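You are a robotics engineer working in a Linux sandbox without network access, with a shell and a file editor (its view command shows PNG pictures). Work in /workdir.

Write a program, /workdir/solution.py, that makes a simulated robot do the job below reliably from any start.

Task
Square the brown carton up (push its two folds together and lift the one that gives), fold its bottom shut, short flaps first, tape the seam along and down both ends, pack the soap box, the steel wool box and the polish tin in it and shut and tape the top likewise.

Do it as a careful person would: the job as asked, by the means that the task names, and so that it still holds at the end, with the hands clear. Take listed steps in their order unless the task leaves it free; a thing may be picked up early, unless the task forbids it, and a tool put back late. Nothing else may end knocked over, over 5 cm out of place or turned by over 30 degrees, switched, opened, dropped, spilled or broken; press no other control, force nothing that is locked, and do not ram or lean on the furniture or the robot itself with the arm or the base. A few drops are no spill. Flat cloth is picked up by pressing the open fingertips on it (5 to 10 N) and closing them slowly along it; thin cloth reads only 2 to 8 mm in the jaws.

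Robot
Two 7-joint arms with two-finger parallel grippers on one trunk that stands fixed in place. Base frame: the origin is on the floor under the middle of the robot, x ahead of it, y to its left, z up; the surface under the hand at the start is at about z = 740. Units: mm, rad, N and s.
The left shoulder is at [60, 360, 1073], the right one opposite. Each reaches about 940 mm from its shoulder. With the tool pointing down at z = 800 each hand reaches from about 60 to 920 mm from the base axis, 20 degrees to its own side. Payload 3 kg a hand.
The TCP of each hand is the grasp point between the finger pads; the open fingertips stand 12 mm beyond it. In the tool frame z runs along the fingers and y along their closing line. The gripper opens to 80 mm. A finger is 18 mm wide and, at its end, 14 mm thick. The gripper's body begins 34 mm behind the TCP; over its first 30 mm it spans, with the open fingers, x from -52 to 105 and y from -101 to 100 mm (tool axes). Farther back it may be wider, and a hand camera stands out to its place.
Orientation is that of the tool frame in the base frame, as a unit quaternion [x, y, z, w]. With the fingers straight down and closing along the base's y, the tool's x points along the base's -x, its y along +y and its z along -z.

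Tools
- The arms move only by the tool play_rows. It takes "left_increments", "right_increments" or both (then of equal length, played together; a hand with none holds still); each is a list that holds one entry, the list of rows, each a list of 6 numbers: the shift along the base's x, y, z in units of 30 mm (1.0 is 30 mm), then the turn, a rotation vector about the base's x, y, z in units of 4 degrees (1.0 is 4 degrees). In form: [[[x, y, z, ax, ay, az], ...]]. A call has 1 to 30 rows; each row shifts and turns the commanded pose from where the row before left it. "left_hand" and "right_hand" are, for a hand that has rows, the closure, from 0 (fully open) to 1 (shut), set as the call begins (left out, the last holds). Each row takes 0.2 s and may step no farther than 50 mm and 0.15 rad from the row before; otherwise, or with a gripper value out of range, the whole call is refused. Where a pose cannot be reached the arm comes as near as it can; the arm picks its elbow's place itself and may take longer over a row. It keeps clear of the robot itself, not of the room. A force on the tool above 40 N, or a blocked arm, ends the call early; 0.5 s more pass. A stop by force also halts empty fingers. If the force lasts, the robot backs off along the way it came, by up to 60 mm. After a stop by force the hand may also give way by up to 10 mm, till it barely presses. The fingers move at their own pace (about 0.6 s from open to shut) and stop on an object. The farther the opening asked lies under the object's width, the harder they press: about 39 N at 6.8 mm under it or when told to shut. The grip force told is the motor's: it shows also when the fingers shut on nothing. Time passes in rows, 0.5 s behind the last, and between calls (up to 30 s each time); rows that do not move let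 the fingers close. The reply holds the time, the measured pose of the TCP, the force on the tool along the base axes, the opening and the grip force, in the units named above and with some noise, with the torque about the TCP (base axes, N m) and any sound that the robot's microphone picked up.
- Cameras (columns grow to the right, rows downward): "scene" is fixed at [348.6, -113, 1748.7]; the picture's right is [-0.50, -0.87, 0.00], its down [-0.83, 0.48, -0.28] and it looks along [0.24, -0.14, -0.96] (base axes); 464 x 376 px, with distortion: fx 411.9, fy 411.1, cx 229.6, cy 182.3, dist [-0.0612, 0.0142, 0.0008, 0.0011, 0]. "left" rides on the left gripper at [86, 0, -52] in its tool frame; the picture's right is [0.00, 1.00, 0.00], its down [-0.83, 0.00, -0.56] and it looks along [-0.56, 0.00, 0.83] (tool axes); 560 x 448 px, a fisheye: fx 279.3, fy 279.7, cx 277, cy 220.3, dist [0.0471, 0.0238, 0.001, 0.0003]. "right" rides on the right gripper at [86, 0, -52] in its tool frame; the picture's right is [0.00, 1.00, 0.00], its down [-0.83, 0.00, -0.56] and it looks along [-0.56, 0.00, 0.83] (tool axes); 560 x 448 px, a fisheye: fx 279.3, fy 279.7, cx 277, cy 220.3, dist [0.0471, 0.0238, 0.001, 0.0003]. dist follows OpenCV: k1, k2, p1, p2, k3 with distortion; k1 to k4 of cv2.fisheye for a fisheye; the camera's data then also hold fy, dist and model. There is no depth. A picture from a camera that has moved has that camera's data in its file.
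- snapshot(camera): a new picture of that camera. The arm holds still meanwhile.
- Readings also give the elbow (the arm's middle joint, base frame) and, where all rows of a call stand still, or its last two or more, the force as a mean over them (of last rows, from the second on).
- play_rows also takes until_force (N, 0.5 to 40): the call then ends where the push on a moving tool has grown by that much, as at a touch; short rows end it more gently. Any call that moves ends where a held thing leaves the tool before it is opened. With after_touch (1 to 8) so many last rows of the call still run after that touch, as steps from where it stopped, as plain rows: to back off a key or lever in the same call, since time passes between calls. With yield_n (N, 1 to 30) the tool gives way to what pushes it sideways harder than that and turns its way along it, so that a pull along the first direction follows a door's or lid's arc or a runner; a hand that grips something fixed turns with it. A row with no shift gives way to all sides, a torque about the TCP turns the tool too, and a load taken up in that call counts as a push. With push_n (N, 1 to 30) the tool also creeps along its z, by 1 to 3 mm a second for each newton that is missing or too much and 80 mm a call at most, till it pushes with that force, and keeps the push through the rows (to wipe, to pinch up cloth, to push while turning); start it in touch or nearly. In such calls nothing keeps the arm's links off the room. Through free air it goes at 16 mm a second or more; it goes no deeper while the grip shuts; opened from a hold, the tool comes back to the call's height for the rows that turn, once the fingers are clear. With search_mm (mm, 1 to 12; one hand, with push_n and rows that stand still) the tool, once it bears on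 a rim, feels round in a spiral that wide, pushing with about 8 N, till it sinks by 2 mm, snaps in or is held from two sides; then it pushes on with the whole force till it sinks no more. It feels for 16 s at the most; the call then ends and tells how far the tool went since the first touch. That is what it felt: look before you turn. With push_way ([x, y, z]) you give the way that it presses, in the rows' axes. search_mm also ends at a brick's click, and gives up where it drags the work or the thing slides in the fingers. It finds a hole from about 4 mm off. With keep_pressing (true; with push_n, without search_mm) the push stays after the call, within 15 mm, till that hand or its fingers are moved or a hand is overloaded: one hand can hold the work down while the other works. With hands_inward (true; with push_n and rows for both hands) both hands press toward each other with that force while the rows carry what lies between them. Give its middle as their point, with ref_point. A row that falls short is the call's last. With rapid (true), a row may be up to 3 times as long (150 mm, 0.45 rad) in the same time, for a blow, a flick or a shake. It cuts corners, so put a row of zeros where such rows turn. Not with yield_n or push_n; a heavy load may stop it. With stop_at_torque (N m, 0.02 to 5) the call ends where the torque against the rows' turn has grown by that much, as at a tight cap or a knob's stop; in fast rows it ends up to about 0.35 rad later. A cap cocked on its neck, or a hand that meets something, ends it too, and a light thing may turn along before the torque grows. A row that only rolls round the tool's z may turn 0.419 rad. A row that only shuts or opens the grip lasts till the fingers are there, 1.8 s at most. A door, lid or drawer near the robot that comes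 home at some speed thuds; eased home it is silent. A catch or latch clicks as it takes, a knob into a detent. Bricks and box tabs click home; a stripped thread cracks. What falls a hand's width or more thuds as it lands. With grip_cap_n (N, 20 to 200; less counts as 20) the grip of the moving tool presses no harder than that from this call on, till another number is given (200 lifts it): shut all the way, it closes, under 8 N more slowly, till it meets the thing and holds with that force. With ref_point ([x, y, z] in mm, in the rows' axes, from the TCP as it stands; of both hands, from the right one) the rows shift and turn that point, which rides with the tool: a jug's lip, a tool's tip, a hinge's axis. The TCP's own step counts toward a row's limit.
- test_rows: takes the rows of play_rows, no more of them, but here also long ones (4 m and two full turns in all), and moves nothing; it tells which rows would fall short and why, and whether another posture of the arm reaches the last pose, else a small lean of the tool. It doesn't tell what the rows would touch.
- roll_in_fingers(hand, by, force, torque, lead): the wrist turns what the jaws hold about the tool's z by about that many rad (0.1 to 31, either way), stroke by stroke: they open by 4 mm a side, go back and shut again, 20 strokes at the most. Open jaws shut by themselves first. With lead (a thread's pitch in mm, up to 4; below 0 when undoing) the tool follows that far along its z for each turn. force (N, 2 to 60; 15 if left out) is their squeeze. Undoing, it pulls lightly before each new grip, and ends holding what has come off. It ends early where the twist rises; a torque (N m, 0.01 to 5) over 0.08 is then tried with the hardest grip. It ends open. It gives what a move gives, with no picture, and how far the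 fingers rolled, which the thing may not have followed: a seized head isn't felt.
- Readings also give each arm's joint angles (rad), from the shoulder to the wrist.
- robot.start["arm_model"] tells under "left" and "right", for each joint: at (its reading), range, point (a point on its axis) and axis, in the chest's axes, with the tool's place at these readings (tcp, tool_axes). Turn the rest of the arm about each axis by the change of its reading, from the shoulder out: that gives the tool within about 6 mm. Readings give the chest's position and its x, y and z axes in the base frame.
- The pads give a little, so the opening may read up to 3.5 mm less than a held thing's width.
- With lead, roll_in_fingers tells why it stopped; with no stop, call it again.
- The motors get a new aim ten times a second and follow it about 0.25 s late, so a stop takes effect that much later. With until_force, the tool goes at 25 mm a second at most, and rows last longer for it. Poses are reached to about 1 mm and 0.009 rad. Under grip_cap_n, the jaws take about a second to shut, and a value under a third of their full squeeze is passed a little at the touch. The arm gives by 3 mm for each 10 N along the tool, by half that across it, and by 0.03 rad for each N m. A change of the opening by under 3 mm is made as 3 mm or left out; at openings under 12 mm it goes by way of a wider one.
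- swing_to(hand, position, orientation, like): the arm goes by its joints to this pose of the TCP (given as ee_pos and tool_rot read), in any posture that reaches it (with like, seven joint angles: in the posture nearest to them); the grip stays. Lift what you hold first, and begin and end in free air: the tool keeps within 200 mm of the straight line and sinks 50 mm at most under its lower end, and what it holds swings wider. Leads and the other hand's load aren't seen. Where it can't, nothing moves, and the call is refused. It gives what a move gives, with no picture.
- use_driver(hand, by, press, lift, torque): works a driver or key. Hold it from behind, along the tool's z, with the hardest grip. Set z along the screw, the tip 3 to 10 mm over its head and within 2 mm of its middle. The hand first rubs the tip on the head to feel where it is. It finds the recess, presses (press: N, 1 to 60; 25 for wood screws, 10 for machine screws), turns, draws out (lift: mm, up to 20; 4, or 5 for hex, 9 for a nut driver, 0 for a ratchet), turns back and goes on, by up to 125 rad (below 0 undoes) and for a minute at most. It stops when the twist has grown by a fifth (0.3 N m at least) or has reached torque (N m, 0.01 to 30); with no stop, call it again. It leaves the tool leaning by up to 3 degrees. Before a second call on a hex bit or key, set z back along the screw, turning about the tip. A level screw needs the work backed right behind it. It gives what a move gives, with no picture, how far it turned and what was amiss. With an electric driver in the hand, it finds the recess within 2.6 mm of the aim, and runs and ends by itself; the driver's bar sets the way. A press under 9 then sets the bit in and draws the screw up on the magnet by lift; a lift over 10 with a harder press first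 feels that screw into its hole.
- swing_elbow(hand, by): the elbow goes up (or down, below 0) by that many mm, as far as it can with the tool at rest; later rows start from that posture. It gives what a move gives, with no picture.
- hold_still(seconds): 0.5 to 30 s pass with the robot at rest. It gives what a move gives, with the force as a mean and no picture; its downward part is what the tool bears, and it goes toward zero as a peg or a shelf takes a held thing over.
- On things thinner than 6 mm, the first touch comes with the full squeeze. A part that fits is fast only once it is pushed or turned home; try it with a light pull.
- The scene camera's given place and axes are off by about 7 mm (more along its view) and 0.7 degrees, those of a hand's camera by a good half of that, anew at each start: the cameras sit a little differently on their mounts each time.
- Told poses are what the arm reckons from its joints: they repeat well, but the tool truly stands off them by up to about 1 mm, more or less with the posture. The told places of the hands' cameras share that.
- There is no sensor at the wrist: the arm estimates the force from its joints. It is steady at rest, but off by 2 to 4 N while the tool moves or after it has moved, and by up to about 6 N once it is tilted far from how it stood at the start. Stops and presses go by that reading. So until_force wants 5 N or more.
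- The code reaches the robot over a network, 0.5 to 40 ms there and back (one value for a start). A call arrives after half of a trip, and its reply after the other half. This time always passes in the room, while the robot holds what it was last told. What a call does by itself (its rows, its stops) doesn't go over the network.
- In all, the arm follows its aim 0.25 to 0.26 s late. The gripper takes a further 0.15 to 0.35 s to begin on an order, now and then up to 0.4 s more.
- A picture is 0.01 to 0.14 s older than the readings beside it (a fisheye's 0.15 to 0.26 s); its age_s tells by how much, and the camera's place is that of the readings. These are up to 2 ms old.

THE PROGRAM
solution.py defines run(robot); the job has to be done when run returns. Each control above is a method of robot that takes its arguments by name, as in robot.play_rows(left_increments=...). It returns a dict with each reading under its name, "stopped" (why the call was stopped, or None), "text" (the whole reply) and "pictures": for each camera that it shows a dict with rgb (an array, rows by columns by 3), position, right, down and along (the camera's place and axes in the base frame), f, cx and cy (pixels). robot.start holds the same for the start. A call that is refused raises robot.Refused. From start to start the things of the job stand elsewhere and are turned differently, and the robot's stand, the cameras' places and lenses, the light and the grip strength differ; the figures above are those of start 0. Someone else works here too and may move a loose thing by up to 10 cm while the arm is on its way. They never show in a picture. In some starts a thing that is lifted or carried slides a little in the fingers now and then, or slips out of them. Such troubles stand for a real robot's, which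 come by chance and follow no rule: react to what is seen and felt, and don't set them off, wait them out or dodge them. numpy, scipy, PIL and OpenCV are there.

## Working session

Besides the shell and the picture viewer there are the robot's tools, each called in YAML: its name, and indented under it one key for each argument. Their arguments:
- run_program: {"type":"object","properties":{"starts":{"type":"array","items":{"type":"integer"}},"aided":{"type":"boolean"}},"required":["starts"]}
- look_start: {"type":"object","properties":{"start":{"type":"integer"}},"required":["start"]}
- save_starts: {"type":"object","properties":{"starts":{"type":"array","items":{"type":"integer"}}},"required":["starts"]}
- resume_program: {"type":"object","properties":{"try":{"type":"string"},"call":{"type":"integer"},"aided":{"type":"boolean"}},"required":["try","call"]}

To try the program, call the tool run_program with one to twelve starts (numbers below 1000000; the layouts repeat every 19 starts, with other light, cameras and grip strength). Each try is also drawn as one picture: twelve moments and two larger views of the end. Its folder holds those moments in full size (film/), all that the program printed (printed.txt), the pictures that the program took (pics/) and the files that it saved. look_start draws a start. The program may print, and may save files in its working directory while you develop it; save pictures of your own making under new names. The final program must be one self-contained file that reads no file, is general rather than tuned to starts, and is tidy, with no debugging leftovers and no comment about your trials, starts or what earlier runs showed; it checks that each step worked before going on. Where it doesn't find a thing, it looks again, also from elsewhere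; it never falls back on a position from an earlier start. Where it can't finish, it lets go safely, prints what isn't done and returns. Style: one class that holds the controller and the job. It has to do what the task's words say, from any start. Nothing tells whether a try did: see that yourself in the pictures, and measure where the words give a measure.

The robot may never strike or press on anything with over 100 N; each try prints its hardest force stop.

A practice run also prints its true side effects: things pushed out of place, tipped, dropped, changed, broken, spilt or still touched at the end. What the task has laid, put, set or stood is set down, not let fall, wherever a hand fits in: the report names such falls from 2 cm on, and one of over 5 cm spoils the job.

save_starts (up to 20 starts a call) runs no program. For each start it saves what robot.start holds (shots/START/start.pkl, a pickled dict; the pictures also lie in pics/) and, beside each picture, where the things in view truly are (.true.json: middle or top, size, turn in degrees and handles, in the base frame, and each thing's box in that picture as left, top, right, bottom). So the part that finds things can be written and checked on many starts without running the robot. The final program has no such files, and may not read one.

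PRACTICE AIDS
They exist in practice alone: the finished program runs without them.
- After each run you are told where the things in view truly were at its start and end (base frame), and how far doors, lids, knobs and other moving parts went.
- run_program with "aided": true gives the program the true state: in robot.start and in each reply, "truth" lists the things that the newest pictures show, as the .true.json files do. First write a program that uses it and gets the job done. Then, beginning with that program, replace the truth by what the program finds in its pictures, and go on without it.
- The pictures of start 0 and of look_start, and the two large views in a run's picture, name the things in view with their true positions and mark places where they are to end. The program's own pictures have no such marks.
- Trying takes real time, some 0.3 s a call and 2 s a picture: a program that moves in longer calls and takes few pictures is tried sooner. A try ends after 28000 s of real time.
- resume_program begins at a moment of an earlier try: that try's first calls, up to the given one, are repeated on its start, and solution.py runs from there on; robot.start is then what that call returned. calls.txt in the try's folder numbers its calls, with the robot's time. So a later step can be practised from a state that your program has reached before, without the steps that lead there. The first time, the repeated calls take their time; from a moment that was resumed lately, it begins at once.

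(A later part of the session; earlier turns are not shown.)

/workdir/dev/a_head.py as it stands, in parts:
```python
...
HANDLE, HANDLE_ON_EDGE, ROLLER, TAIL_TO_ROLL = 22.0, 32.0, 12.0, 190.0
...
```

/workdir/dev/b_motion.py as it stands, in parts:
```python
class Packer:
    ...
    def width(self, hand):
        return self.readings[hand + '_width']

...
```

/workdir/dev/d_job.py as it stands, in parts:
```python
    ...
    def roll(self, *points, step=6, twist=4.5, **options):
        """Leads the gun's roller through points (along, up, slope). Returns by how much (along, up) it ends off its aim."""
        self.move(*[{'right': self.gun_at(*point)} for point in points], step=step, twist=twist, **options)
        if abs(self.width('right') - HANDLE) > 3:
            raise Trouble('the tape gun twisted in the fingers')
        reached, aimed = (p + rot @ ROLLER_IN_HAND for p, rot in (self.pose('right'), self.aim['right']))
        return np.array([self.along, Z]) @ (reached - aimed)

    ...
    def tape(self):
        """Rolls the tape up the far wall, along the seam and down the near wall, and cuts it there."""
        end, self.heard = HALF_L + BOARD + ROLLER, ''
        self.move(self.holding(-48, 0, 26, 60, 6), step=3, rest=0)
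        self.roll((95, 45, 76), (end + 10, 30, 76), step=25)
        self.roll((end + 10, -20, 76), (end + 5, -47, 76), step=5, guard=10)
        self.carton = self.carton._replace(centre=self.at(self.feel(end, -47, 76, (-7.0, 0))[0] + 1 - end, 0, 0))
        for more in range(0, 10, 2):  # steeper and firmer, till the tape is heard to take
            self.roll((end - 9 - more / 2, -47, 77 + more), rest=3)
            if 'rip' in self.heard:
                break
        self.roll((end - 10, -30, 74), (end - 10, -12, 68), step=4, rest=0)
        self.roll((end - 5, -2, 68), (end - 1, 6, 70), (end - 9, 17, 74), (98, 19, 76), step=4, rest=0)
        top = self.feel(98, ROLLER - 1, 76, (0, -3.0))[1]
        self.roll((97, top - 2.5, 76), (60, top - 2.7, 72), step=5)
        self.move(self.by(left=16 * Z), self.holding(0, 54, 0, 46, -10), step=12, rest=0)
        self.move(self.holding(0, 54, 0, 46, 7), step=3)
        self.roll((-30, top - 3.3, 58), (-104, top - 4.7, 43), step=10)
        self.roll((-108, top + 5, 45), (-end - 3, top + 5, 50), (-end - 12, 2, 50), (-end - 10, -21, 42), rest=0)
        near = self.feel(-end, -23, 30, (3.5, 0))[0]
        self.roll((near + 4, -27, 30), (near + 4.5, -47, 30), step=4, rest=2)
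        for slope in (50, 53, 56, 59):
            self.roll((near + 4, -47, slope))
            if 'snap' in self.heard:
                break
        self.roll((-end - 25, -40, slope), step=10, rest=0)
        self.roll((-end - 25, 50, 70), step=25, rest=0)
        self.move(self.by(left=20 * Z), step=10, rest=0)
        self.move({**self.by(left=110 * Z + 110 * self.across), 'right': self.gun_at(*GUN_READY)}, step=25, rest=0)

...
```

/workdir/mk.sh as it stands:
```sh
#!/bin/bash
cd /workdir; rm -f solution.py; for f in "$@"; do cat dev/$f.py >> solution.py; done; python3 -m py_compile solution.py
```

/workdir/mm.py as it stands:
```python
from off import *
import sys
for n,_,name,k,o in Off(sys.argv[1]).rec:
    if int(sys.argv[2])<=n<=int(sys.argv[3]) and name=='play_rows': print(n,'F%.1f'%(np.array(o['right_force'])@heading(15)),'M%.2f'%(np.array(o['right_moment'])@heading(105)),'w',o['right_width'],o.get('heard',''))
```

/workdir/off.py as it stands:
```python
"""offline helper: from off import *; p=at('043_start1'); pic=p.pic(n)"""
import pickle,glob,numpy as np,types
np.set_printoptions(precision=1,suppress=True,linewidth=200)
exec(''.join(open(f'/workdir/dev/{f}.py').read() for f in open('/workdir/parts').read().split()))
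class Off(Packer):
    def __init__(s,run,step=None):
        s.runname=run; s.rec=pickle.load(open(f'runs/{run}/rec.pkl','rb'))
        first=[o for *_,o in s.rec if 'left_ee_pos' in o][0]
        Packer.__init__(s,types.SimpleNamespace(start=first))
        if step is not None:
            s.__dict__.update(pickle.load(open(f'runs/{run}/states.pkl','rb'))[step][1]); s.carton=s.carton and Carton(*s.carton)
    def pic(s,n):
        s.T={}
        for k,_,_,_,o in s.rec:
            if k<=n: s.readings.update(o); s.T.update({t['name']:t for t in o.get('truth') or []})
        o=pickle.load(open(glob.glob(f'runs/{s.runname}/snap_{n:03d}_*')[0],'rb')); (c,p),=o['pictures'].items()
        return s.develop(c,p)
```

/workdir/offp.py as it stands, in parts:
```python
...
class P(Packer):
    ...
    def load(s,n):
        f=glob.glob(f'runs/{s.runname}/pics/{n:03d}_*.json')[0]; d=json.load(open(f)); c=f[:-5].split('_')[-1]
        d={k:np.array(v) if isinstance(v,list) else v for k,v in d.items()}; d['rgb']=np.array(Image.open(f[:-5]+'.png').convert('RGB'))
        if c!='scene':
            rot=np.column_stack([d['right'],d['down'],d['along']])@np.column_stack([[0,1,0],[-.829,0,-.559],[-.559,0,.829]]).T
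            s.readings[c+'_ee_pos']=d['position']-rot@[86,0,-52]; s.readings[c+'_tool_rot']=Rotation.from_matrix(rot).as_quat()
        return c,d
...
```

```bash
cd /workdir && python3 - <<'E'
import re
s=open('dev/d_job.py').read()
old=s[s.index("        for more in range(0, 10, 2):  # steeper"):s.index("        self.roll((end - 5, -2, 68)")]
new='''        for lever in range(0, 10, 2):  # a weak grip gives way, so the hand levers on till the tape is heard to take
            self.roll((end - 9 - 3 * lever, -47, 77 + 1.5 * lever), rest=3)
            if 'rip' in self.heard:
                break
        self.roll(*[(end - 10 - 3 * lever, up, slope + lever) for up, slope in ((-30, 74), (-12, 68))], step=4, rest=0)
'''
s=s.replace(old,new).replace("if abs(self.width('right') - HANDLE) > 3:","if abs(self.width('right') - HANDLE) > 4:")
open('dev/d_job.py','w').write(s)
E
./mk.sh $(cat parts) y_dev e3 e4
```

```text
(no output)
```

resume_program:
  try: "074_start86"
  call: 143
  aided: true

```text
start 86: the program ran to its end; ended at 340 s after 26 calls; force stops 0; side effects: none; picture: runs/077_start86/film.png
truly, at the start (base frame, mm): brown carton middle [489.0, -182.0, 742.0], turned -96.0 degrees; soap box middle [697.0, 60.0, 757.0], turned -21.0 degrees; brown carton inside top [444.0, -178.0, 818.0], turned -96.0 degrees; steel wool box middle [422.0, 26.0, 760.0], turned 142.0 degrees; polish tin middle [509.0, 201.0, 756.0], turned -99.0 degrees; brown carton back top flap middle [562.0, -341.0, 751.0], turned to 0.0 degrees (shut 90.0, open 0.0); brown carton back wall middle [473.0, -332.0, 751.0], turned to 178.0 degrees (shut 90.0, open 0.0); brown carton front top flap middle [577.0, -191.0, 742.0], turned to 0.0 degrees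 (shut 90.0, open 0.0); brown carton left top flap middle [577.0, -156.0, 748.0], turned to 0.0 degrees (shut 90.0, open 0.0); brown carton left wall middle [492.0, -148.0, 748.0], turned to 2.0 degrees (shut 90.0, open 0.0); brown carton back bottom flap middle [385.0, -323.0, 751.0], turned to 0.0 degrees (shut 90.0, open 0.0); orange cloth middle [763.0, 230.0, 766.0], its own corners [[837.0, 193.0, 743.0], [753.0, 278.0, 743.0], [665.0, 285.0, 743.0], [762.0, 106.0, 743.0]], 28% lying open; brown carton left bottom flap middle [408.0, -139.0, 748.0], turned to 0.0 degrees (shut 90.0, open 0.0); brown carton front bottom flap middle [400.0, -173.0, 742.0], turned to 0.0 degrees (shut 90.0, open 0.0); red tape gun middle [574.0, -536.0, 769.0], turned 10.0 degrees; carton leaflet middle [888.0, -168.0, 873.0], turned -95.0 degrees
truly, at the end (base frame, mm): brown carton middle [493.0, 84.0, 866.0], turned -165.0 degrees; soap box middle [680.0, 366.0, 757.0], turned 0.0 degrees; brown carton inside top [513.0, 10.0, 911.0], turned -165.0 degrees; steel wool box middle [438.0, 354.0, 760.0], turned 180.0 degrees; red tape gun middle [471.0, -547.0, 769.0], turned 39.0 degrees; brown carton front bottom flap middle [503.0, 47.0, 917.0], turned to 90.3 degrees (shut 90.0, open 0.0); brown carton right bottom flap middle [441.0, -11.0, 913.0], turned to 90.0 degrees (shut 90.0, open 0.0); brown carton left bottom flap middle [583.0, 29.0, 913.0], turned to 90.0 degrees (shut 90.0, open 0.0); brown carton back bottom flap middle [521.0, -28.0, 917.0], turned to 90.2 degrees (shut 90.0, open 0.0); brown carton right wall middle [404.0, -20.0, 866.0], turned to 89.1 degrees (shut 90.0, open 0.0); brown carton front top flap middle [493.0, 83.0, 778.0], turned to 0.8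 degrees (shut 90.0, open 0.0); brown carton back wall middle [531.0, -65.0, 866.0], turned to 90.9 degrees (shut 90.0, open 0.0); brown carton right top flap middle [404.0, -20.0, 782.0], turned to -0.0 degrees (shut 90.0, open 0.0); brown carton back top flap middle [531.0, -65.0, 778.0], turned to 0.8 degrees (shut 90.0, open 0.0); orange cloth middle [763.0, 230.0, 766.0], its own corners [[837.0, 193.0, 743.0], [753.0, 278.0, 743.0], [665.0, 285.0, 743.0], [762.0, 106.0, 743.0]], 28% lying open
truly, parts that move: brown carton back top flap turns from 90 (shut) to 0 (open) degrees: 0 at the start, 0 to 1.8 on the way, 0.8 at the end; brown carton back wall turns from 90 (shut) to 0 (open) degrees: 178 at the start, 90.8 to 178 on the way, 90.9 at the end; brown carton front top flap turns from 90 (shut) to 0 (open) degrees: 0 at the start, -0.4 to 0.8 on the way, 0.8 at the end; brown carton left top flap turns from 90 (shut) to 0 (open) degrees: 0 at the start, 0 to 0 on the way, 0 at the end; brown carton left wall turns from 90 (shut) to 0 (open) degrees: 2 at the start, 2 to 89.2 on the way, 89.1 at the end; brown carton back bottom flap turns from 90 (shut) to 0 (open) degrees: 0 at the start, 0 to 90.3 on the way, 90.2 at the end; brown carton left bottom flap turns from 90 (shut) to 0 (open) degrees: 0 at the start, 0 to 90 on the way, 90 at the end; brown carton front bottom flap turns from 90 (shut) to 0 (open) degrees: 0 at the start, 0 to 90.3 on the way, 90.3 at the end
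```

```bash
cd /workdir; python3 mm.py 077_start86 146 175; tail -5 runs/077_start86/log.txt
```

```text
146 F-0.0 M0.66 w 22.1 
147 F-0.3 M0.67 w 22.1 
148 F3.1 M-0.06 w 22.1 
149 F4.3 M-0.11 w 22.4 
150 F2.2 M-0.07 w 23.2 rip
151 F4.8 M-0.10 w 23.4 rip, rip
152 F0.1 M0.60 w 22.1 
153 F-0.1 M0.62 w 22.1 
154 F-1.5 M0.59 w 22.1 rip
155 F0.5 M0.27 w 22.1 rip, rip
156 F-0.3 M0.34 w 22.1 
157 F-0.2 M0.30 w 22.1 
158 F1.6 M0.22 w 22.1 rip, rip, rip, rip, rip
159 F0.9 M0.69 w 22.1 
160 F0.9 M0.69 w 22.1 
161 F-5.0 M1.03 w 22.2 rip
162 F-6.7 M1.07 w 22.6 
163 F-4.0 M0.99 w 22.9 rip
164 F-2.0 M0.84 w 23.0 snap
165 F0.9 M0.68 w 23.0 
166 F-0.6 M0.55 w 22.2 
167 F-0.7 M0.57 w 22.2 
168 F-1.1 M0.66 w 22.1 
169 F1.0 M0.14 w 0.0 
FAILED    ~~~~~~~~~^^^^^^^^^^^^^^^^^^^^^^^^^^^^^^^^^^^^^^^^^^^^^^^^^
  File "solution.py", line 177, in call
    raise Trouble(self.readings['stopped'] or 'a pose was out of reach')
<run_path>.Trouble: stopped in row 29 (right hand): the held thing left the tool; the commanded pose is now the measured one
```

```bash
cd /workdir && sed -i 's/for lever in range(0, 10, 2):/for lever in (0, 2, 4):/; s/HANDLE) > 4:/HANDLE) > 3:/' dev/d_job.py && cat dv.py dev/e5.py gl.py; for s in 101 102 103 104 105 106; do echo == $s; grep -E "gun \[|TROUBLE|FAILED|DONE|drop" runs/074_start$s/log.txt | cut -c1-200 | head -7; done
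```

```text
"""dv.py RUN : scene picture after each DROP"""
import glob,pickle,sys,re,numpy as np,cv2
L=[]
for d in sorted(glob.glob('runs/%s*'%sys.argv[1])):
    n=0
    for l in open(d+'/log.txt'):
        m=re.search(r'@(\d+) ',l); n=int(m.group(1)) if m else n
        if 'DROP' in l:
            f=[f for f in sorted(glob.glob(d+'/snap_*_scene.pkl'),key=lambda f:int(f.split('_')[-2])) if int(f.split('_')[-2])>n][0]
            im=np.ascontiguousarray(pickle.load(open(f,'rb'))['pictures']['scene']['rgb'][...,::-1]); im=(255*(im/255.)**0.75).astype(np.uint8)
            cv2.putText(im,'%s @%d'%(d[-3:],n),(3,14),0,0.5,(0,255,255),1); L.append(im)
while len(L)%3: L.append(L[0]*0)
cv2.imwrite('v/a.png',np.vstack([np.hstack(L[i:i+3]) for i in range(0,len(L),3)]))


class Drops(Dev):
    """practice only: lets the gun go at one random row of each carry"""
    def play(s, path, grip=None, guard=None):
        import sys, random
        fr = sys._getframe(); names = []
        while fr: names.append(fr.f_code.co_name); fr = fr.f_back
        if s.held.get('right', [0])[0] == 'tape gun' and 'set_down' not in names and 'back_off' not in names and not grip:
            leg = (s.carton.stance, 'back' if 'stow_gun' in names or CUT[0] else 'out')
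            for i, st in enumerate(path):
                p, rot = st['right']; r = (p + rot @ ROLLER_IN_HAND - s.carton.centre) @ turn(Z, s.carton.yaw)
                free = r[2] > s.rim + 28 or abs(r[0]) > 132 or r[1] < -100
                near = r[1] > -290 and p[2] > 850
                if free and near and (p + rot @ ROLLER_IN_HAND)[0] > s.edge + 60 and leg not in DONE and len(path) > 4:
                    LEFT.setdefault(leg, RNG.integers(1, 42 if leg[1] == 'out' else 24)); LEFT[leg] -= 1
                    if LEFT[leg] == 0:
                        DONE.add(leg); Dev.play(s, path[:i + 1], grip, guard); log('   gun DROP', leg, r.round(), 'tape' in names)
                        Dev.play(s, [s.aim] * 4, {'right': 30}); Dev.play(s, [s.aim] * 4, {'right': 0})
                        raise Trouble('dropped, width %.0f' % s.width('right'))
        Dev.play(s, path, grip, guard)
        if 'snap' in s.readings['text']: CUT[0] = True
    def take_gun(s):
        CUT[0] = False; Dev.take_gun(s)


CUT, DONE, LEFT = [False], set(), {}
TRIES = 4


def run(robot):
    global RNG
    start = int(os.getcwd().split('start')[-1].split('_')[0]); RNG = np.random.default_rng(start)
    drive(robot, Dev, last=6) if start < 100 else drive(robot, Drops)
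import pickle,numpy as np,sys,glob
d=sorted(glob.glob('runs/%s*'%sys.argv[1]))[-1]; lo,hi=(list(map(int,sys.argv[2:]))+[0,9999][len(sys.argv)-2:])
I=lambda v:str([int(round(x)) for x in v]).replace(' ','')
for n,tag,name,k,o in pickle.load(open(d+'/rec.pkl','rb')):
    if name=='play_rows' and lo<=n<=hi:
        print(n,I(o['right_ee_pos']),'F',I(o['right_force']),'w%.0f g%.0f L%.0f'%(o['right_width'],o['right_gripper_force'],o['left_force'][2]),*['%s y%d t%d'%(I(t['centre']),t['yaw'],t['tilt']) for t in o['truth'] if 'gun' in t['name']],(o['stopped'] or '')[28:60],'OUT' if 'out of reach' in o['text'] else '','thud' if 'thud' in o['text'] else '')
== 101
TROUBLE dropped, width 0
TROUBLE dropped, width 0
   gun [809.4  36.6 764.4] [-82. -55.  17.] true [678.0, -50.0, 789.0] [[756.0, 1.0, 772.0]] -147.0 90
   gun [833.8 -32.7 766.8] [-95. -27.  15.] true [682.0, -71.0, 789.0] [[773.0, -49.0, 772.0]] -166.0 90
   gun [827.6 -37.8 776.8] [-95. -29.  10.] true [684.0, -77.0, 789.0] [[775.0, -52.0, 772.0]] -165.0 90
   gun [835.  -34.9 766.8] [-94. -30.  15.] true [687.0, -80.0, 789.0] [[776.0, -54.0, 772.0]] -163.0 90
TROUBLE the tape gun does not lie right
== 102
TROUBLE dropped, width 0
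TROUBLE dropped, width 0
TROUBLE the tape gun is nowhere to be seen
TROUBLE the tape gun is nowhere to be seen
TROUBLE the tape gun is nowhere to be seen
TROUBLE the tape gun is nowhere to be seen
TROUBLE the tape gun is nowhere to be seen
== 103
TROUBLE stopped in row 4 (left hand): the held thing left the tool; the commanded pose is now the measured one
TROUBLE dropped, width 0
TROUBLE dropped, width 0
TROUBLE the tape gun is nowhere to be seen
TROUBLE the tape gun is nowhere to be seen
TROUBLE the tape gun is nowhere to be seen
TROUBLE the tape gun is nowhere to be seen
== 104
TROUBLE dropped, width 0
TROUBLE dropped, width 0
   gun [867.4  68.6 851.2] [ 52.  74. -43.] true [654.0, 51.0, 1069.0] [[616.0, 41.0, 1156.0]] 15.0 90
TROUBLE a pose was out of reach
   gun [866.1  72.7 851.5] [ 54.  72. -43.] true [654.0, 51.0, 1069.0] [[616.0, 41.0, 1156.0]] 15.0 90
TROUBLE a pose was out of reach
TROUBLE the tape gun is nowhere to be seen
== 105
TROUBLE dropped, width 0
TROUBLE the tape gun is nowhere to be seen
TROUBLE the tape gun is nowhere to be seen
TROUBLE the tape gun is nowhere to be seen
TROUBLE the tape gun is nowhere to be seen
TROUBLE the tape gun is nowhere to be seen
   gun [804.3 108.9 781.2] [-55. -83.   8.] true [719.0, -10.0, 789.0] [[773.0, 66.0, 772.0]] -125.0 90
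== 106
TROUBLE dropped, width 0
TROUBLE dropped, width 0
TROUBLE the tape gun is nowhere to be seen
TROUBLE the tape gun is nowhere to be seen
TROUBLE the tape gun is nowhere to be seen
TROUBLE the tape gun is nowhere to be seen
TROUBLE the tape gun is nowhere to be seen
```

```bash
cd /workdir && python3 dv.py 074_start10; for s in 101 102 103 104 105 106; do grep -E "DROP" runs/074_start$s/log.txt | cut -c1-200 | head -7; done
```

```text
   gun DROP ('bottom up', 'out') [  31. -120.  224.] True
   gun DROP ('bottom up', 'out') [115.   0. 216.] True
   gun DROP ('bottom up', 'out') [136.  -0. 200.] True
   gun DROP ('bottom up', 'out') [136.  -0. 177.] True
   gun DROP ('bottom up', 'out') [  20. -140.  224.] False
   gun DROP ('bottom up', 'out') [135.   0. 200.] True
```

View /workdir/v/a.png

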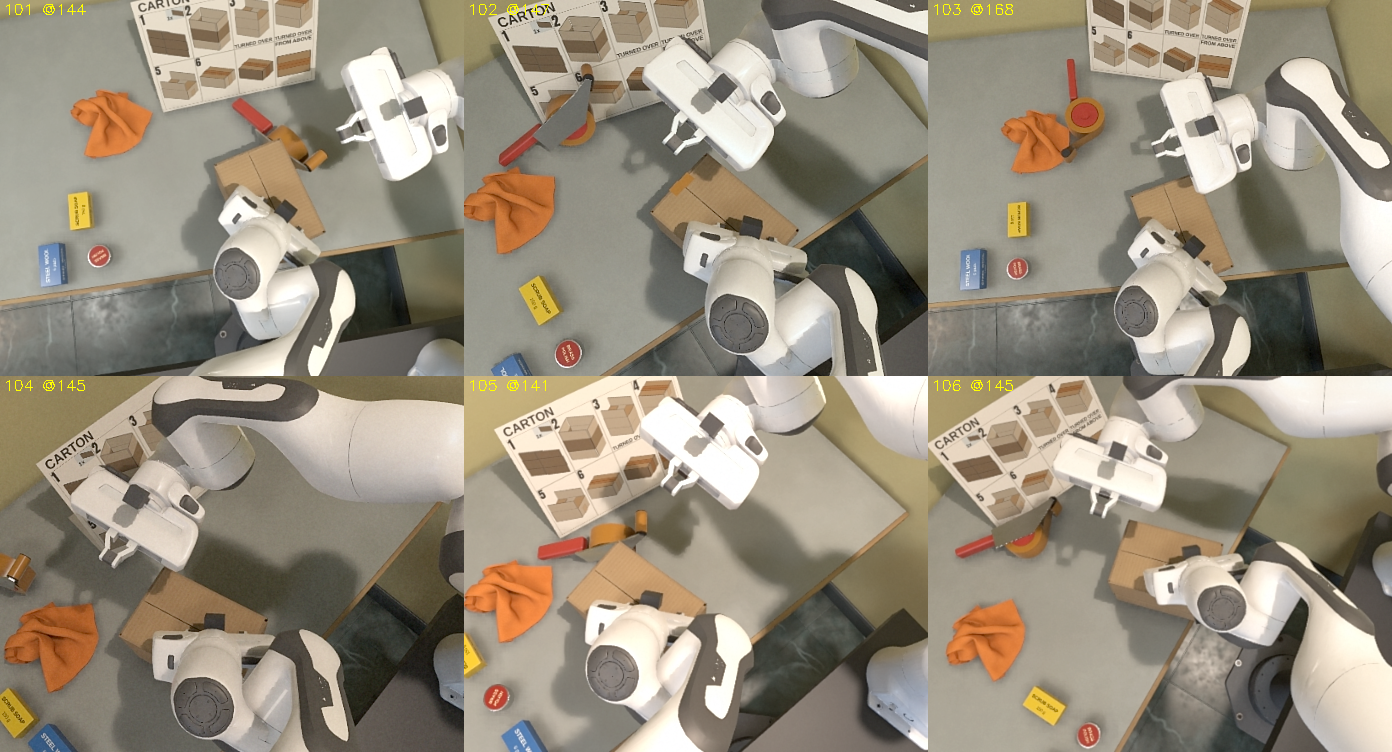

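```bash
cd /workdir && sed -n 140,150p runs/072_start80/calls.txt; python3 - <<'E'
import pickle,glob,numpy as np
for d in sorted(glob.glob('runs/0[4-7]*')):
    try: rec=pickle.load(open(d+'/rec.pkl','rb'))
    except Exception: continue
    cut=None
    for r in rec:
        n,tag,name,k,o=r
        if 'snap' in (o.get('heard') or ''): cut=o['t']
        if o.get('stopped') and 'left the tool' in o['stopped'] and 'right hand' in o['stopped']:
            print(d[5:],n,tag,np.round(o['right_ee_pos']),'since cut %.1f'%(o['t']-cut) if cut and o['t']-cut<40 else 'out')
E
python3 gl.py 074_start101 143 185
```

```text
140 231.8 s play_rows
141 236.9 s play_rows
142 237.8 s swing_to
143 238.7 s swing_to
144 238.8 s snapshot
145 238.8 s snapshot
146 243.3 s play_rows
147 246.1 s play_rows
148 248.0 s play_rows
149 249.1 s play_rows
150 253.1 s play_rows
044_start10 366 seal [ 511. -418. 1083.] out
044_start5 139 seal [ 557. -556.  814.] out
045_start13 462 seal [ 634. -453.  886.] since cut 15.4
045_start6 339 seal [ 547. -268.  924.] out
045_start6 386 seal [ 545. -221.  972.] since cut 10.3
049_start6 425 seal [ 537. -424.  839.] out
054_start14 199 seal [ 538. -412.  900.] out
056_start14 199 seal [ 539. -291.  900.] out
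057_start48 167 seal [ 582. -552.  901.] since cut 14.4
057_start50 139 seal [ 651. -555.  808.] out
057_start50 163 seal [ 656. -556.  818.] out
065_start65 166 seal [ 594. -217. 1009.] since cut 9.6
071_start70 139 seal [ 610. -454.  829.] out
071_start70 382 seal [ 543. -290.  900.] out
071_start72 139 seal [ 617. -554.  839.] out
071_start72 185 seal [ 588. -297.  875.] out
071_start72 213 seal [ 606. -348.  900.] out
071_start72 242 seal [ 537. -370.  899.] out
071_start72 486 seal [ 622. -555.  846.] out
073_start80 521 seal [ 560. -318.  900.] out
077_start86 169 seal [ 494. -509.  902.] since cut 12.7
143 [555,-125,1145] F [2,-2,-5] w22 g32 L18 [579,-116,1114] y15 t90   
144 [560,-102,1145] F [3,-2,-4] w22 g32 L18 [584,-94,1115] y15 t90   
145 [560,-102,1145] F [2,-2,0] w30 g0 L19   thud
146 [560,-102,1145] F [2,-2,0] w0 g25 L18   
148 [560,-102,1145] F [2,-2,0] w0 g25 L18 [677,-49,789] y-148 t90   
149 [560,-102,1145] F [2,-2,0] w20 g0 L19 [677,-49,789] y-148 t90   
150 [562,-112,1170] F [2,-2,-2] w20 g0 L19 [677,-49,789] y-148 t90   
152 [562,-111,1170] F [2,-2,-2] w20 g0 L18 [677,-49,789] y-148 t90   
153 [425,-300,1113] F [3,0,0] w80 g0 L18 [677,-49,789] y-148 t90   
156 [427,-300,1110] F [2,1,-1] w80 g0 L18 [677,-49,789] y-148 t90   
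157 [427,-300,1110] F [2,1,-1] w80 g0 L18 [677,-49,789] y-148 t90   
158 [427,-300,1145] F [0,-1,-2] w80 g0 L-1 [677,-49,789] y-148 t90   
161 [427,-300,1145] F [0,0,0] w80 g0 L-1 [677,-49,789] y-148 t90   
162 [427,-130,1110] F [0,0,2] w80 g0 L0 [677,-49,789] y-148 t90   
167 [523,-44,968] F [1,-1,-1] w80 g0 L0 [677,-49,789] y-148 t90   
168 [520,-31,941] F [2,2,4] w80 g0 L8 [677,-49,789] y-148 t90   
169 [520,-31,933] F [-1,2,12] w80 g0 L14 [677,-49,789] y-148 t90   
170 [520,-31,933] F [-1,2,12] w80 g0 L14 [677,-49,789] y-148 t90   
171 [521,-32,933] F [1,1,12] w80 g0 L-1 [677,-49,789] y-147 t90   
172 [521,-32,933] F [1,1,12] w80 g0 L5 [677,-49,789] y-147 t90   
173 [520,-32,933] F [2,1,12] w80 g0 L17 [677,-49,789] y-147 t90   
174 [539,-111,1019] F [1,-1,-1] w80 g0 L18 [678,-49,789] y-147 t90   
175 [663,-340,1110] F [1,0,0] w80 g0 L18 [678,-49,789] y-147 t90   
178 [662,-170,1110] F [2,-1,-1] w80 g0 L18 [678,-49,789] y-147 t90   
181 [462,-170,1110] F [0,0,-1] w80 g0 L16 [678,-49,789] y-147 t90   
184 [461,-340,1110] F [2,-1,0] w80 g0 L17 [678,-49,789] y-147 t90   
```

```bash
cd /workdir && python3 gl.py 074_start101 186 232; python3 gl.py 074_start105 225 330 | head -40; grep -E "gun \[|TROUBLE|FAILED" runs/074_start105/log.txt | cut -c1-170 | sed -n 6,14p
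```

```text
187 [650,-82,906] F [2,0,-2] w0 g26 L16 [678,-50,789] y-147 t90   
188 [650,-82,862] F [2,-2,2] w0 g25 L7 [676,-62,789] y-166 t90 d): the force on the tool change  
189 [650,-82,862] F [0,-2,8] w0 g25 L7 [676,-61,789] y-166 t90   
190 [650,-322,859] F [2,0,1] w0 g26 L7 [682,-71,789] y-166 t90   
191 [492,-354,860] F [3,-1,-1] w0 g25 L7 [682,-71,789] y-166 t90   
192 [663,-340,1109] F [0,0,0] w0 g25 L7 [682,-71,789] y-166 t90   
193 [662,-340,1110] F [1,0,-2] w80 g0 L8 [682,-71,789] y-166 t90   
196 [662,-171,1110] F [2,0,-1] w80 g0 L8 [682,-71,789] y-166 t90   
199 [462,-169,1110] F [-1,-1,-2] w80 g0 L8 [682,-71,789] y-166 t90   
202 [462,-340,1110] F [0,0,-1] w80 g0 L7 [682,-71,789] y-166 t90   
205 [649,-98,906] F [1,0,0] w0 g24 L7 [682,-71,789] y-166 t90   
206 [649,-98,862] F [2,-1,0] w0 g24 L6 [682,-71,789] y-167 t90 d): the force on the tool change  
207 [649,-98,862] F [0,-1,6] w0 g24 L6 [682,-71,789] y-167 t90   
208 [650,-333,859] F [0,-1,0] w0 g24 L6 [684,-77,789] y-165 t90   
209 [481,-332,859] F [0,-3,0] w0 g25 L7 [684,-77,789] y-165 t90   
210 [662,-340,1110] F [1,0,0] w0 g24 L7 [684,-77,789] y-165 t90   
211 [662,-340,1110] F [1,0,-3] w80 g0 L6 [684,-77,789] y-165 t90   
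214 [662,-170,1110] F [1,-1,0] w80 g0 L7 [684,-77,789] y-165 t90   
217 [462,-170,1110] F [1,0,1] w80 g0 L7 [684,-77,789] y-165 t90   
220 [461,-340,1110] F [0,-1,0] w80 g0 L7 [684,-77,789] y-165 t90   
223 [642,-107,906] F [1,-2,1] w0 g25 L8 [684,-77,789] y-165 t90   
224 [642,-107,861] F [2,0,1] w0 g25 L6 [684,-77,789] y-165 t90 d): the force on the tool change  
225 [642,-107,861] F [-1,-2,6] w0 g24 L6 [685,-77,789] y-165 t90   
226 [634,-333,858] F [2,-1,-1] w0 g25 L7 [687,-80,789] y-163 t90   
227 [481,-333,858] F [3,-1,0] w0 g25 L7 [687,-80,789] y-163 t90   
228 [662,-338,1110] F [1,2,0] w0 g25 L7 [687,-80,789] y-163 t90   
229 [662,-338,1110] F [2,-2,-1] w80 g0 L7 [687,-80,789] y-163 t90   
232 [662,-170,1110] F [-1,-2,1] w80 g0 L7 [687,-80,789] y-163 t90   
225 [519,-33,941] F [-1,2,7] w80 g0 L6 [719,-10,789] y-125 t90   
226 [518,-33,933] F [-3,4,14] w80 g0 L11 [719,-10,789] y-125 t90   
227 [518,-33,933] F [-3,4,14] w80 g0 L11 [719,-10,789] y-125 t90   
228 [519,-34,933] F [-3,2,14] w80 g0 L1 [719,-10,789] y-125 t90   
229 [519,-34,933] F [-3,2,14] w80 g0 L4 [719,-10,789] y-125 t90   
230 [519,-34,933] F [-3,2,14] w80 g0 L14 [719,-10,789] y-125 t90   
231 [538,-112,1020] F [-1,2,3] w80 g0 L15 [719,-10,789] y-125 t90   
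232 [662,-339,1110] F [0,0,2] w80 g0 L15 [719,-10,789] y-125 t90   
235 [662,-171,1110] F [-1,1,2] w80 g0 L15   
238 [462,-170,1110] F [1,1,2] w80 g0 L15 [719,-10,789] y-125 t90   
241 [462,-340,1110] F [0,2,2] w80 g0 L15 [719,-10,789] y-125 t90   
245 [462,-340,1110] F [0,0,2] w80 g0 L15 [719,-10,789] y-125 t90   
246 [462,-340,1110] F [0,0,1] w80 g0 L14 [719,-10,789] y-125 t90   
247 [466,-340,1145] F [0,3,2] w80 g0 L14 [719,-10,789] y-125 t90   
249 [466,-340,1145] F [0,3,2] w80 g0 L15 [719,-10,789] y-125 t90   
250 [426,-300,1110] F [0,1,1] w80 g0 L15 [719,-10,789] y-125 t90   
252 [663,-340,1110] F [0,0,0] w80 g0 L15 [719,-10,789] y-125 t90   
255 [662,-170,1110] F [-1,0,-1] w80 g0 L14   
258 [462,-170,1110] F [0,2,3] w80 g0 L15 [719,-10,789] y-125 t90   
261 [462,-340,1110] F [0,2,2] w80 g0 L15 [719,-10,789] y-125 t90   
264 [694,-56,908] F [0,1,1] w0 g16 L16 [719,-10,789] y-125 t90   
265 [694,-57,858] F [0,1,2] w0 g16 L7 [719,-10,789] y-125 t90 d): the force on the tool change  
266 [694,-57,858] F [-2,0,8] w0 g16 L7 [719,-10,789] y-125 t90   
267 [694,-294,855] F [-1,1,1] w0 g16 L6   
268 [528,-365,855] F [0,2,1] w0 g16 L7 [719,-20,789] y-136 t90   
269 [457,-365,856] F [0,1,0] w0 g16 L7 [719,-20,789] y-136 t90   
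270 [665,-340,1110] F [-1,0,-1] w0 g15 L7 [719,-20,789] y-136 t90   
271 [665,-339,1110] F [-2,1,2] w80 g0 L8 [719,-20,789] y-136 t90   
274 [662,-170,1110] F [0,1,0] w80 g0 L8   
277 [462,-170,1110] F [0,2,3] w80 g0 L9 [719,-20,789] y-136 t90   
280 [462,-340,1110] F [-1,0,2] w80 g0 L9 [719,-20,789] y-136 t90   
283 [696,-58,908] F [0,1,1] w0 g16 L7 [719,-20,789] y-136 t90   
284 [696,-59,858] F [0,1,2] w0 g16 L6 [719,-20,789] y-136 t90 d): the force on the tool change  
285 [696,-59,858] F [-2,-1,7] w0 g15 L6 [719,-20,789] y-136 t90   
286 [696,-296,856] F [0,1,0] w0 g16 L8   
287 [524,-359,856] F [0,0,1] w0 g16 L6 [720,-24,789] y-134 t90   
288 [446,-359,856] F [-2,2,1] w0 g16 L7 [720,-24,789] y-134 t90   
289 [660,-340,1110] F [-1,0,2] w0 g16 L8 [720,-24,789] y-134 t90   
290 [660,-340,1110] F [1,2,2] w80 g0 L8 [720,-24,789] y-134 t90   
293 [662,-170,1110] F [0,0,0] w80 g0 L8   
TROUBLE the tape gun is nowhere to be seen
   gun [804.3 108.9 781.2] [-55. -83.   8.] true [719.0, -10.0, 789.0] [[773.0, 66.0, 772.0]] -125.0 90
   gun [827.8  88.9 770. ] [-66. -73.  14.] true [719.0, -20.0, 789.0] [[786.0, 45.0, 772.0]] -136.0 90
   gun [826.7  89.3 767.4] [-65. -75.  15.] true [720.0, -24.0, 789.0] [[785.0, 43.0, 772.0]] -134.0 90
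TROUBLE the tape gun is nowhere to be seen
   gun [803.6  47.9 765.2] [-61. -78.  16.] true [710.0, -76.0, 789.0] [[765.0, 0.0, 772.0]] -126.0 90
TROUBLE the tape gun is nowhere to be seen
TROUBLE the tape gun is nowhere to be seen
TROUBLE the tape gun is nowhere to be seen
```

```bash
cd /workdir && cat off.py tg2.py sv.py; ls runs/074_start105/snap_* | sed 's/.*snap_//; s/.pkl//' | tr '\n' ' ' | cut -c400-
```

```text
"""offline helper: from off import *; p=at('043_start1'); pic=p.pic(n)"""
import pickle,glob,numpy as np,types
np.set_printoptions(precision=1,suppress=True,linewidth=200)
exec(''.join(open(f'/workdir/dev/{f}.py').read() for f in open('/workdir/parts').read().split()))
class Off(Packer):
    def __init__(s,run,step=None):
        s.runname=run; s.rec=pickle.load(open(f'runs/{run}/rec.pkl','rb'))
        first=[o for *_,o in s.rec if 'left_ee_pos' in o][0]
        Packer.__init__(s,types.SimpleNamespace(start=first))
        if step is not None:
            s.__dict__.update(pickle.load(open(f'runs/{run}/states.pkl','rb'))[step][1]); s.carton=s.carton and Carton(*s.carton)
    def pic(s,n):
        s.T={}
        for k,_,_,_,o in s.rec:
            if k<=n: s.readings.update(o); s.T.update({t['name']:t for t in o.get('truth') or []})
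        o=pickle.load(open(glob.glob(f'runs/{s.runname}/snap_{n:03d}_*')[0],'rb')); (c,p),=o['pictures'].items()
        return s.develop(c,p)
from off import *
import os,sys,time
SRC={'6':'045_start6','14':'045_start14','65':'065_start65','57':'065_start57','48':'057_start48'}
def cases():
    for f in sorted(glob.glob('runs/*/log.txt')):
        L=open(f).read().split('\n'); run=f.split('/')[1]
        if not any(l.startswith('   gun [') for l in L) or not os.path.exists(f'runs/{run}/rec.pkl') or int(run[:3])<int(os.environ.get('FROM',47)): continue
        p=Off(run); st=SRC.get(run.split('start')[1],run)
        try: S=pickle.load(open(f'runs/{st}/states.pkl','rb')); p.__dict__.update(S[6][1])
        except Exception: p.edge=400
        if p.edge is None: p.edge=378
        snaps=[]; q=[0,0,0]
        for n,_,name,k,o in p.rec:
            q=o.get('right_ee_pos',q)
            if name=='snapshot' and k['camera']=='right' and abs(q[2]-1110)<8 and q[1]<-150: snaps.append(n)
        for n in snaps:
            for d in (2,3):
                ns=[n+i*d for i in range(4) if n+i*d in snaps]
                if len(ns)>=3 and n-d not in snaps:
                    pics=[p.pic(k) for k in ns]; T=p.T
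                    if 'red tape gun' not in T: continue
                    a,b=(np.array(T[k]['centre'],float) for k in ('brown carton','brown carton back wall')); c=(a+b)/2
                    p.carton=Carton(np.r_[c[:2],740],wrap(bearing(a-b)+90,180),'upright' if c[2]<820 else 'bottom up',0,SHUT)
                    yield run,n,p,pics,T['red tape gun']
if __name__=='__main__':
    E=[]
    for run,n,p,pics,t in cases():
        t0=time.process_time()
        try: tail,way=p.sight_gun(pics)
        except Trouble as e: print(run,n,e); continue
        e=np.r_[(tail+60*way-t['handles'][0])@turn(Z,t['yaw']),wrap(bearing(way)-t['yaw'])]; E.append(e)
        if len(sys.argv)>1 and np.abs(e).max()>float(sys.argv[1]): print(run,n,len(pics),e.round(),'rise %.2f'%way[2],t['handles'][0],t['tilt'],'%.1fs'%(time.process_time()-t0))
    E=np.array(E); print(len(E),'median',np.median(E,0),'mad',np.median(np.abs(E-np.median(E,0)),0),'p90',np.percentile(np.abs(E),90,0),'max',np.abs(E).max(0))
#!/usr/bin/env python3
# sv.py RUN_startS cols scale n_cam ... -> v/a.png
import sys,pickle,glob,numpy as np,cv2
r,n,sc=sys.argv[1],int(sys.argv[2]),float(sys.argv[3]); L=[]
for k in sys.argv[4:]:
    f=glob.glob('runs/%s/snap_%03d_*.pkl'%(r,int(k)))[0]; c,p=list(pickle.load(open(f,'rb'))['pictures'].items())[0]; im=p['rgb'][...,::-1]
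    if c!='scene': im=im[::-1,::-1]
    im=cv2.resize(im,(int(560*sc),int(448*sc)),interpolation=cv2.INTER_CUBIC if sc>=0.83 else cv2.INTER_AREA); im=(255*(im/255.)**0.75).astype(np.uint8)
    cv2.putText(im,k+c,(3,14),0,0.5,(0,255,255),1); L.append(im)
while len(L)%n: L.append(L[0]*0)
cv2.imwrite('v/a.png',np.vstack([np.hstack(L[i:i+n]) for i in range(0,len(L),n)]))
cene 194_right 197_right 200_right 203_right 204_scene 212_scene 222_left 223_right 234_right 237_right 240_right 243_right 244_scene 254_right 257_right 260_right 263_right 273_right 276_right 279_right 282_right 292_right 295_right 298_right 301_right 311_right 314_right 317_right 320_right 321_scene 331_right 334_right 337_right 340_right 350_right 353_right 356_right 359_right 360_scene 370_right 373_right 376_right 379_right 380_scene 388_scene 398_left 399_right 410_right 413_right 416_right 419_right 420_scene 430_right 433_right 436_right 439_right 440_scene 450_right 453_right 456_right 459_right 460_scene 470_right 473_right 476_right 479_right 480_scene 488_scene 498_left 499_right 510_right 513_right 516_right 519_right 520_scene 530_right 533_right 536_right 539_right 540_scene 550_right 553_right 556_right 559_right 560_scene 570_right 573_right 576_right 579_right 580_scene 588_scene 
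```

```bash
cd /workdir && python3 sv.py 074_start105 3 0.8 194 197 200 203 204 353
```

```text
(no output)
```

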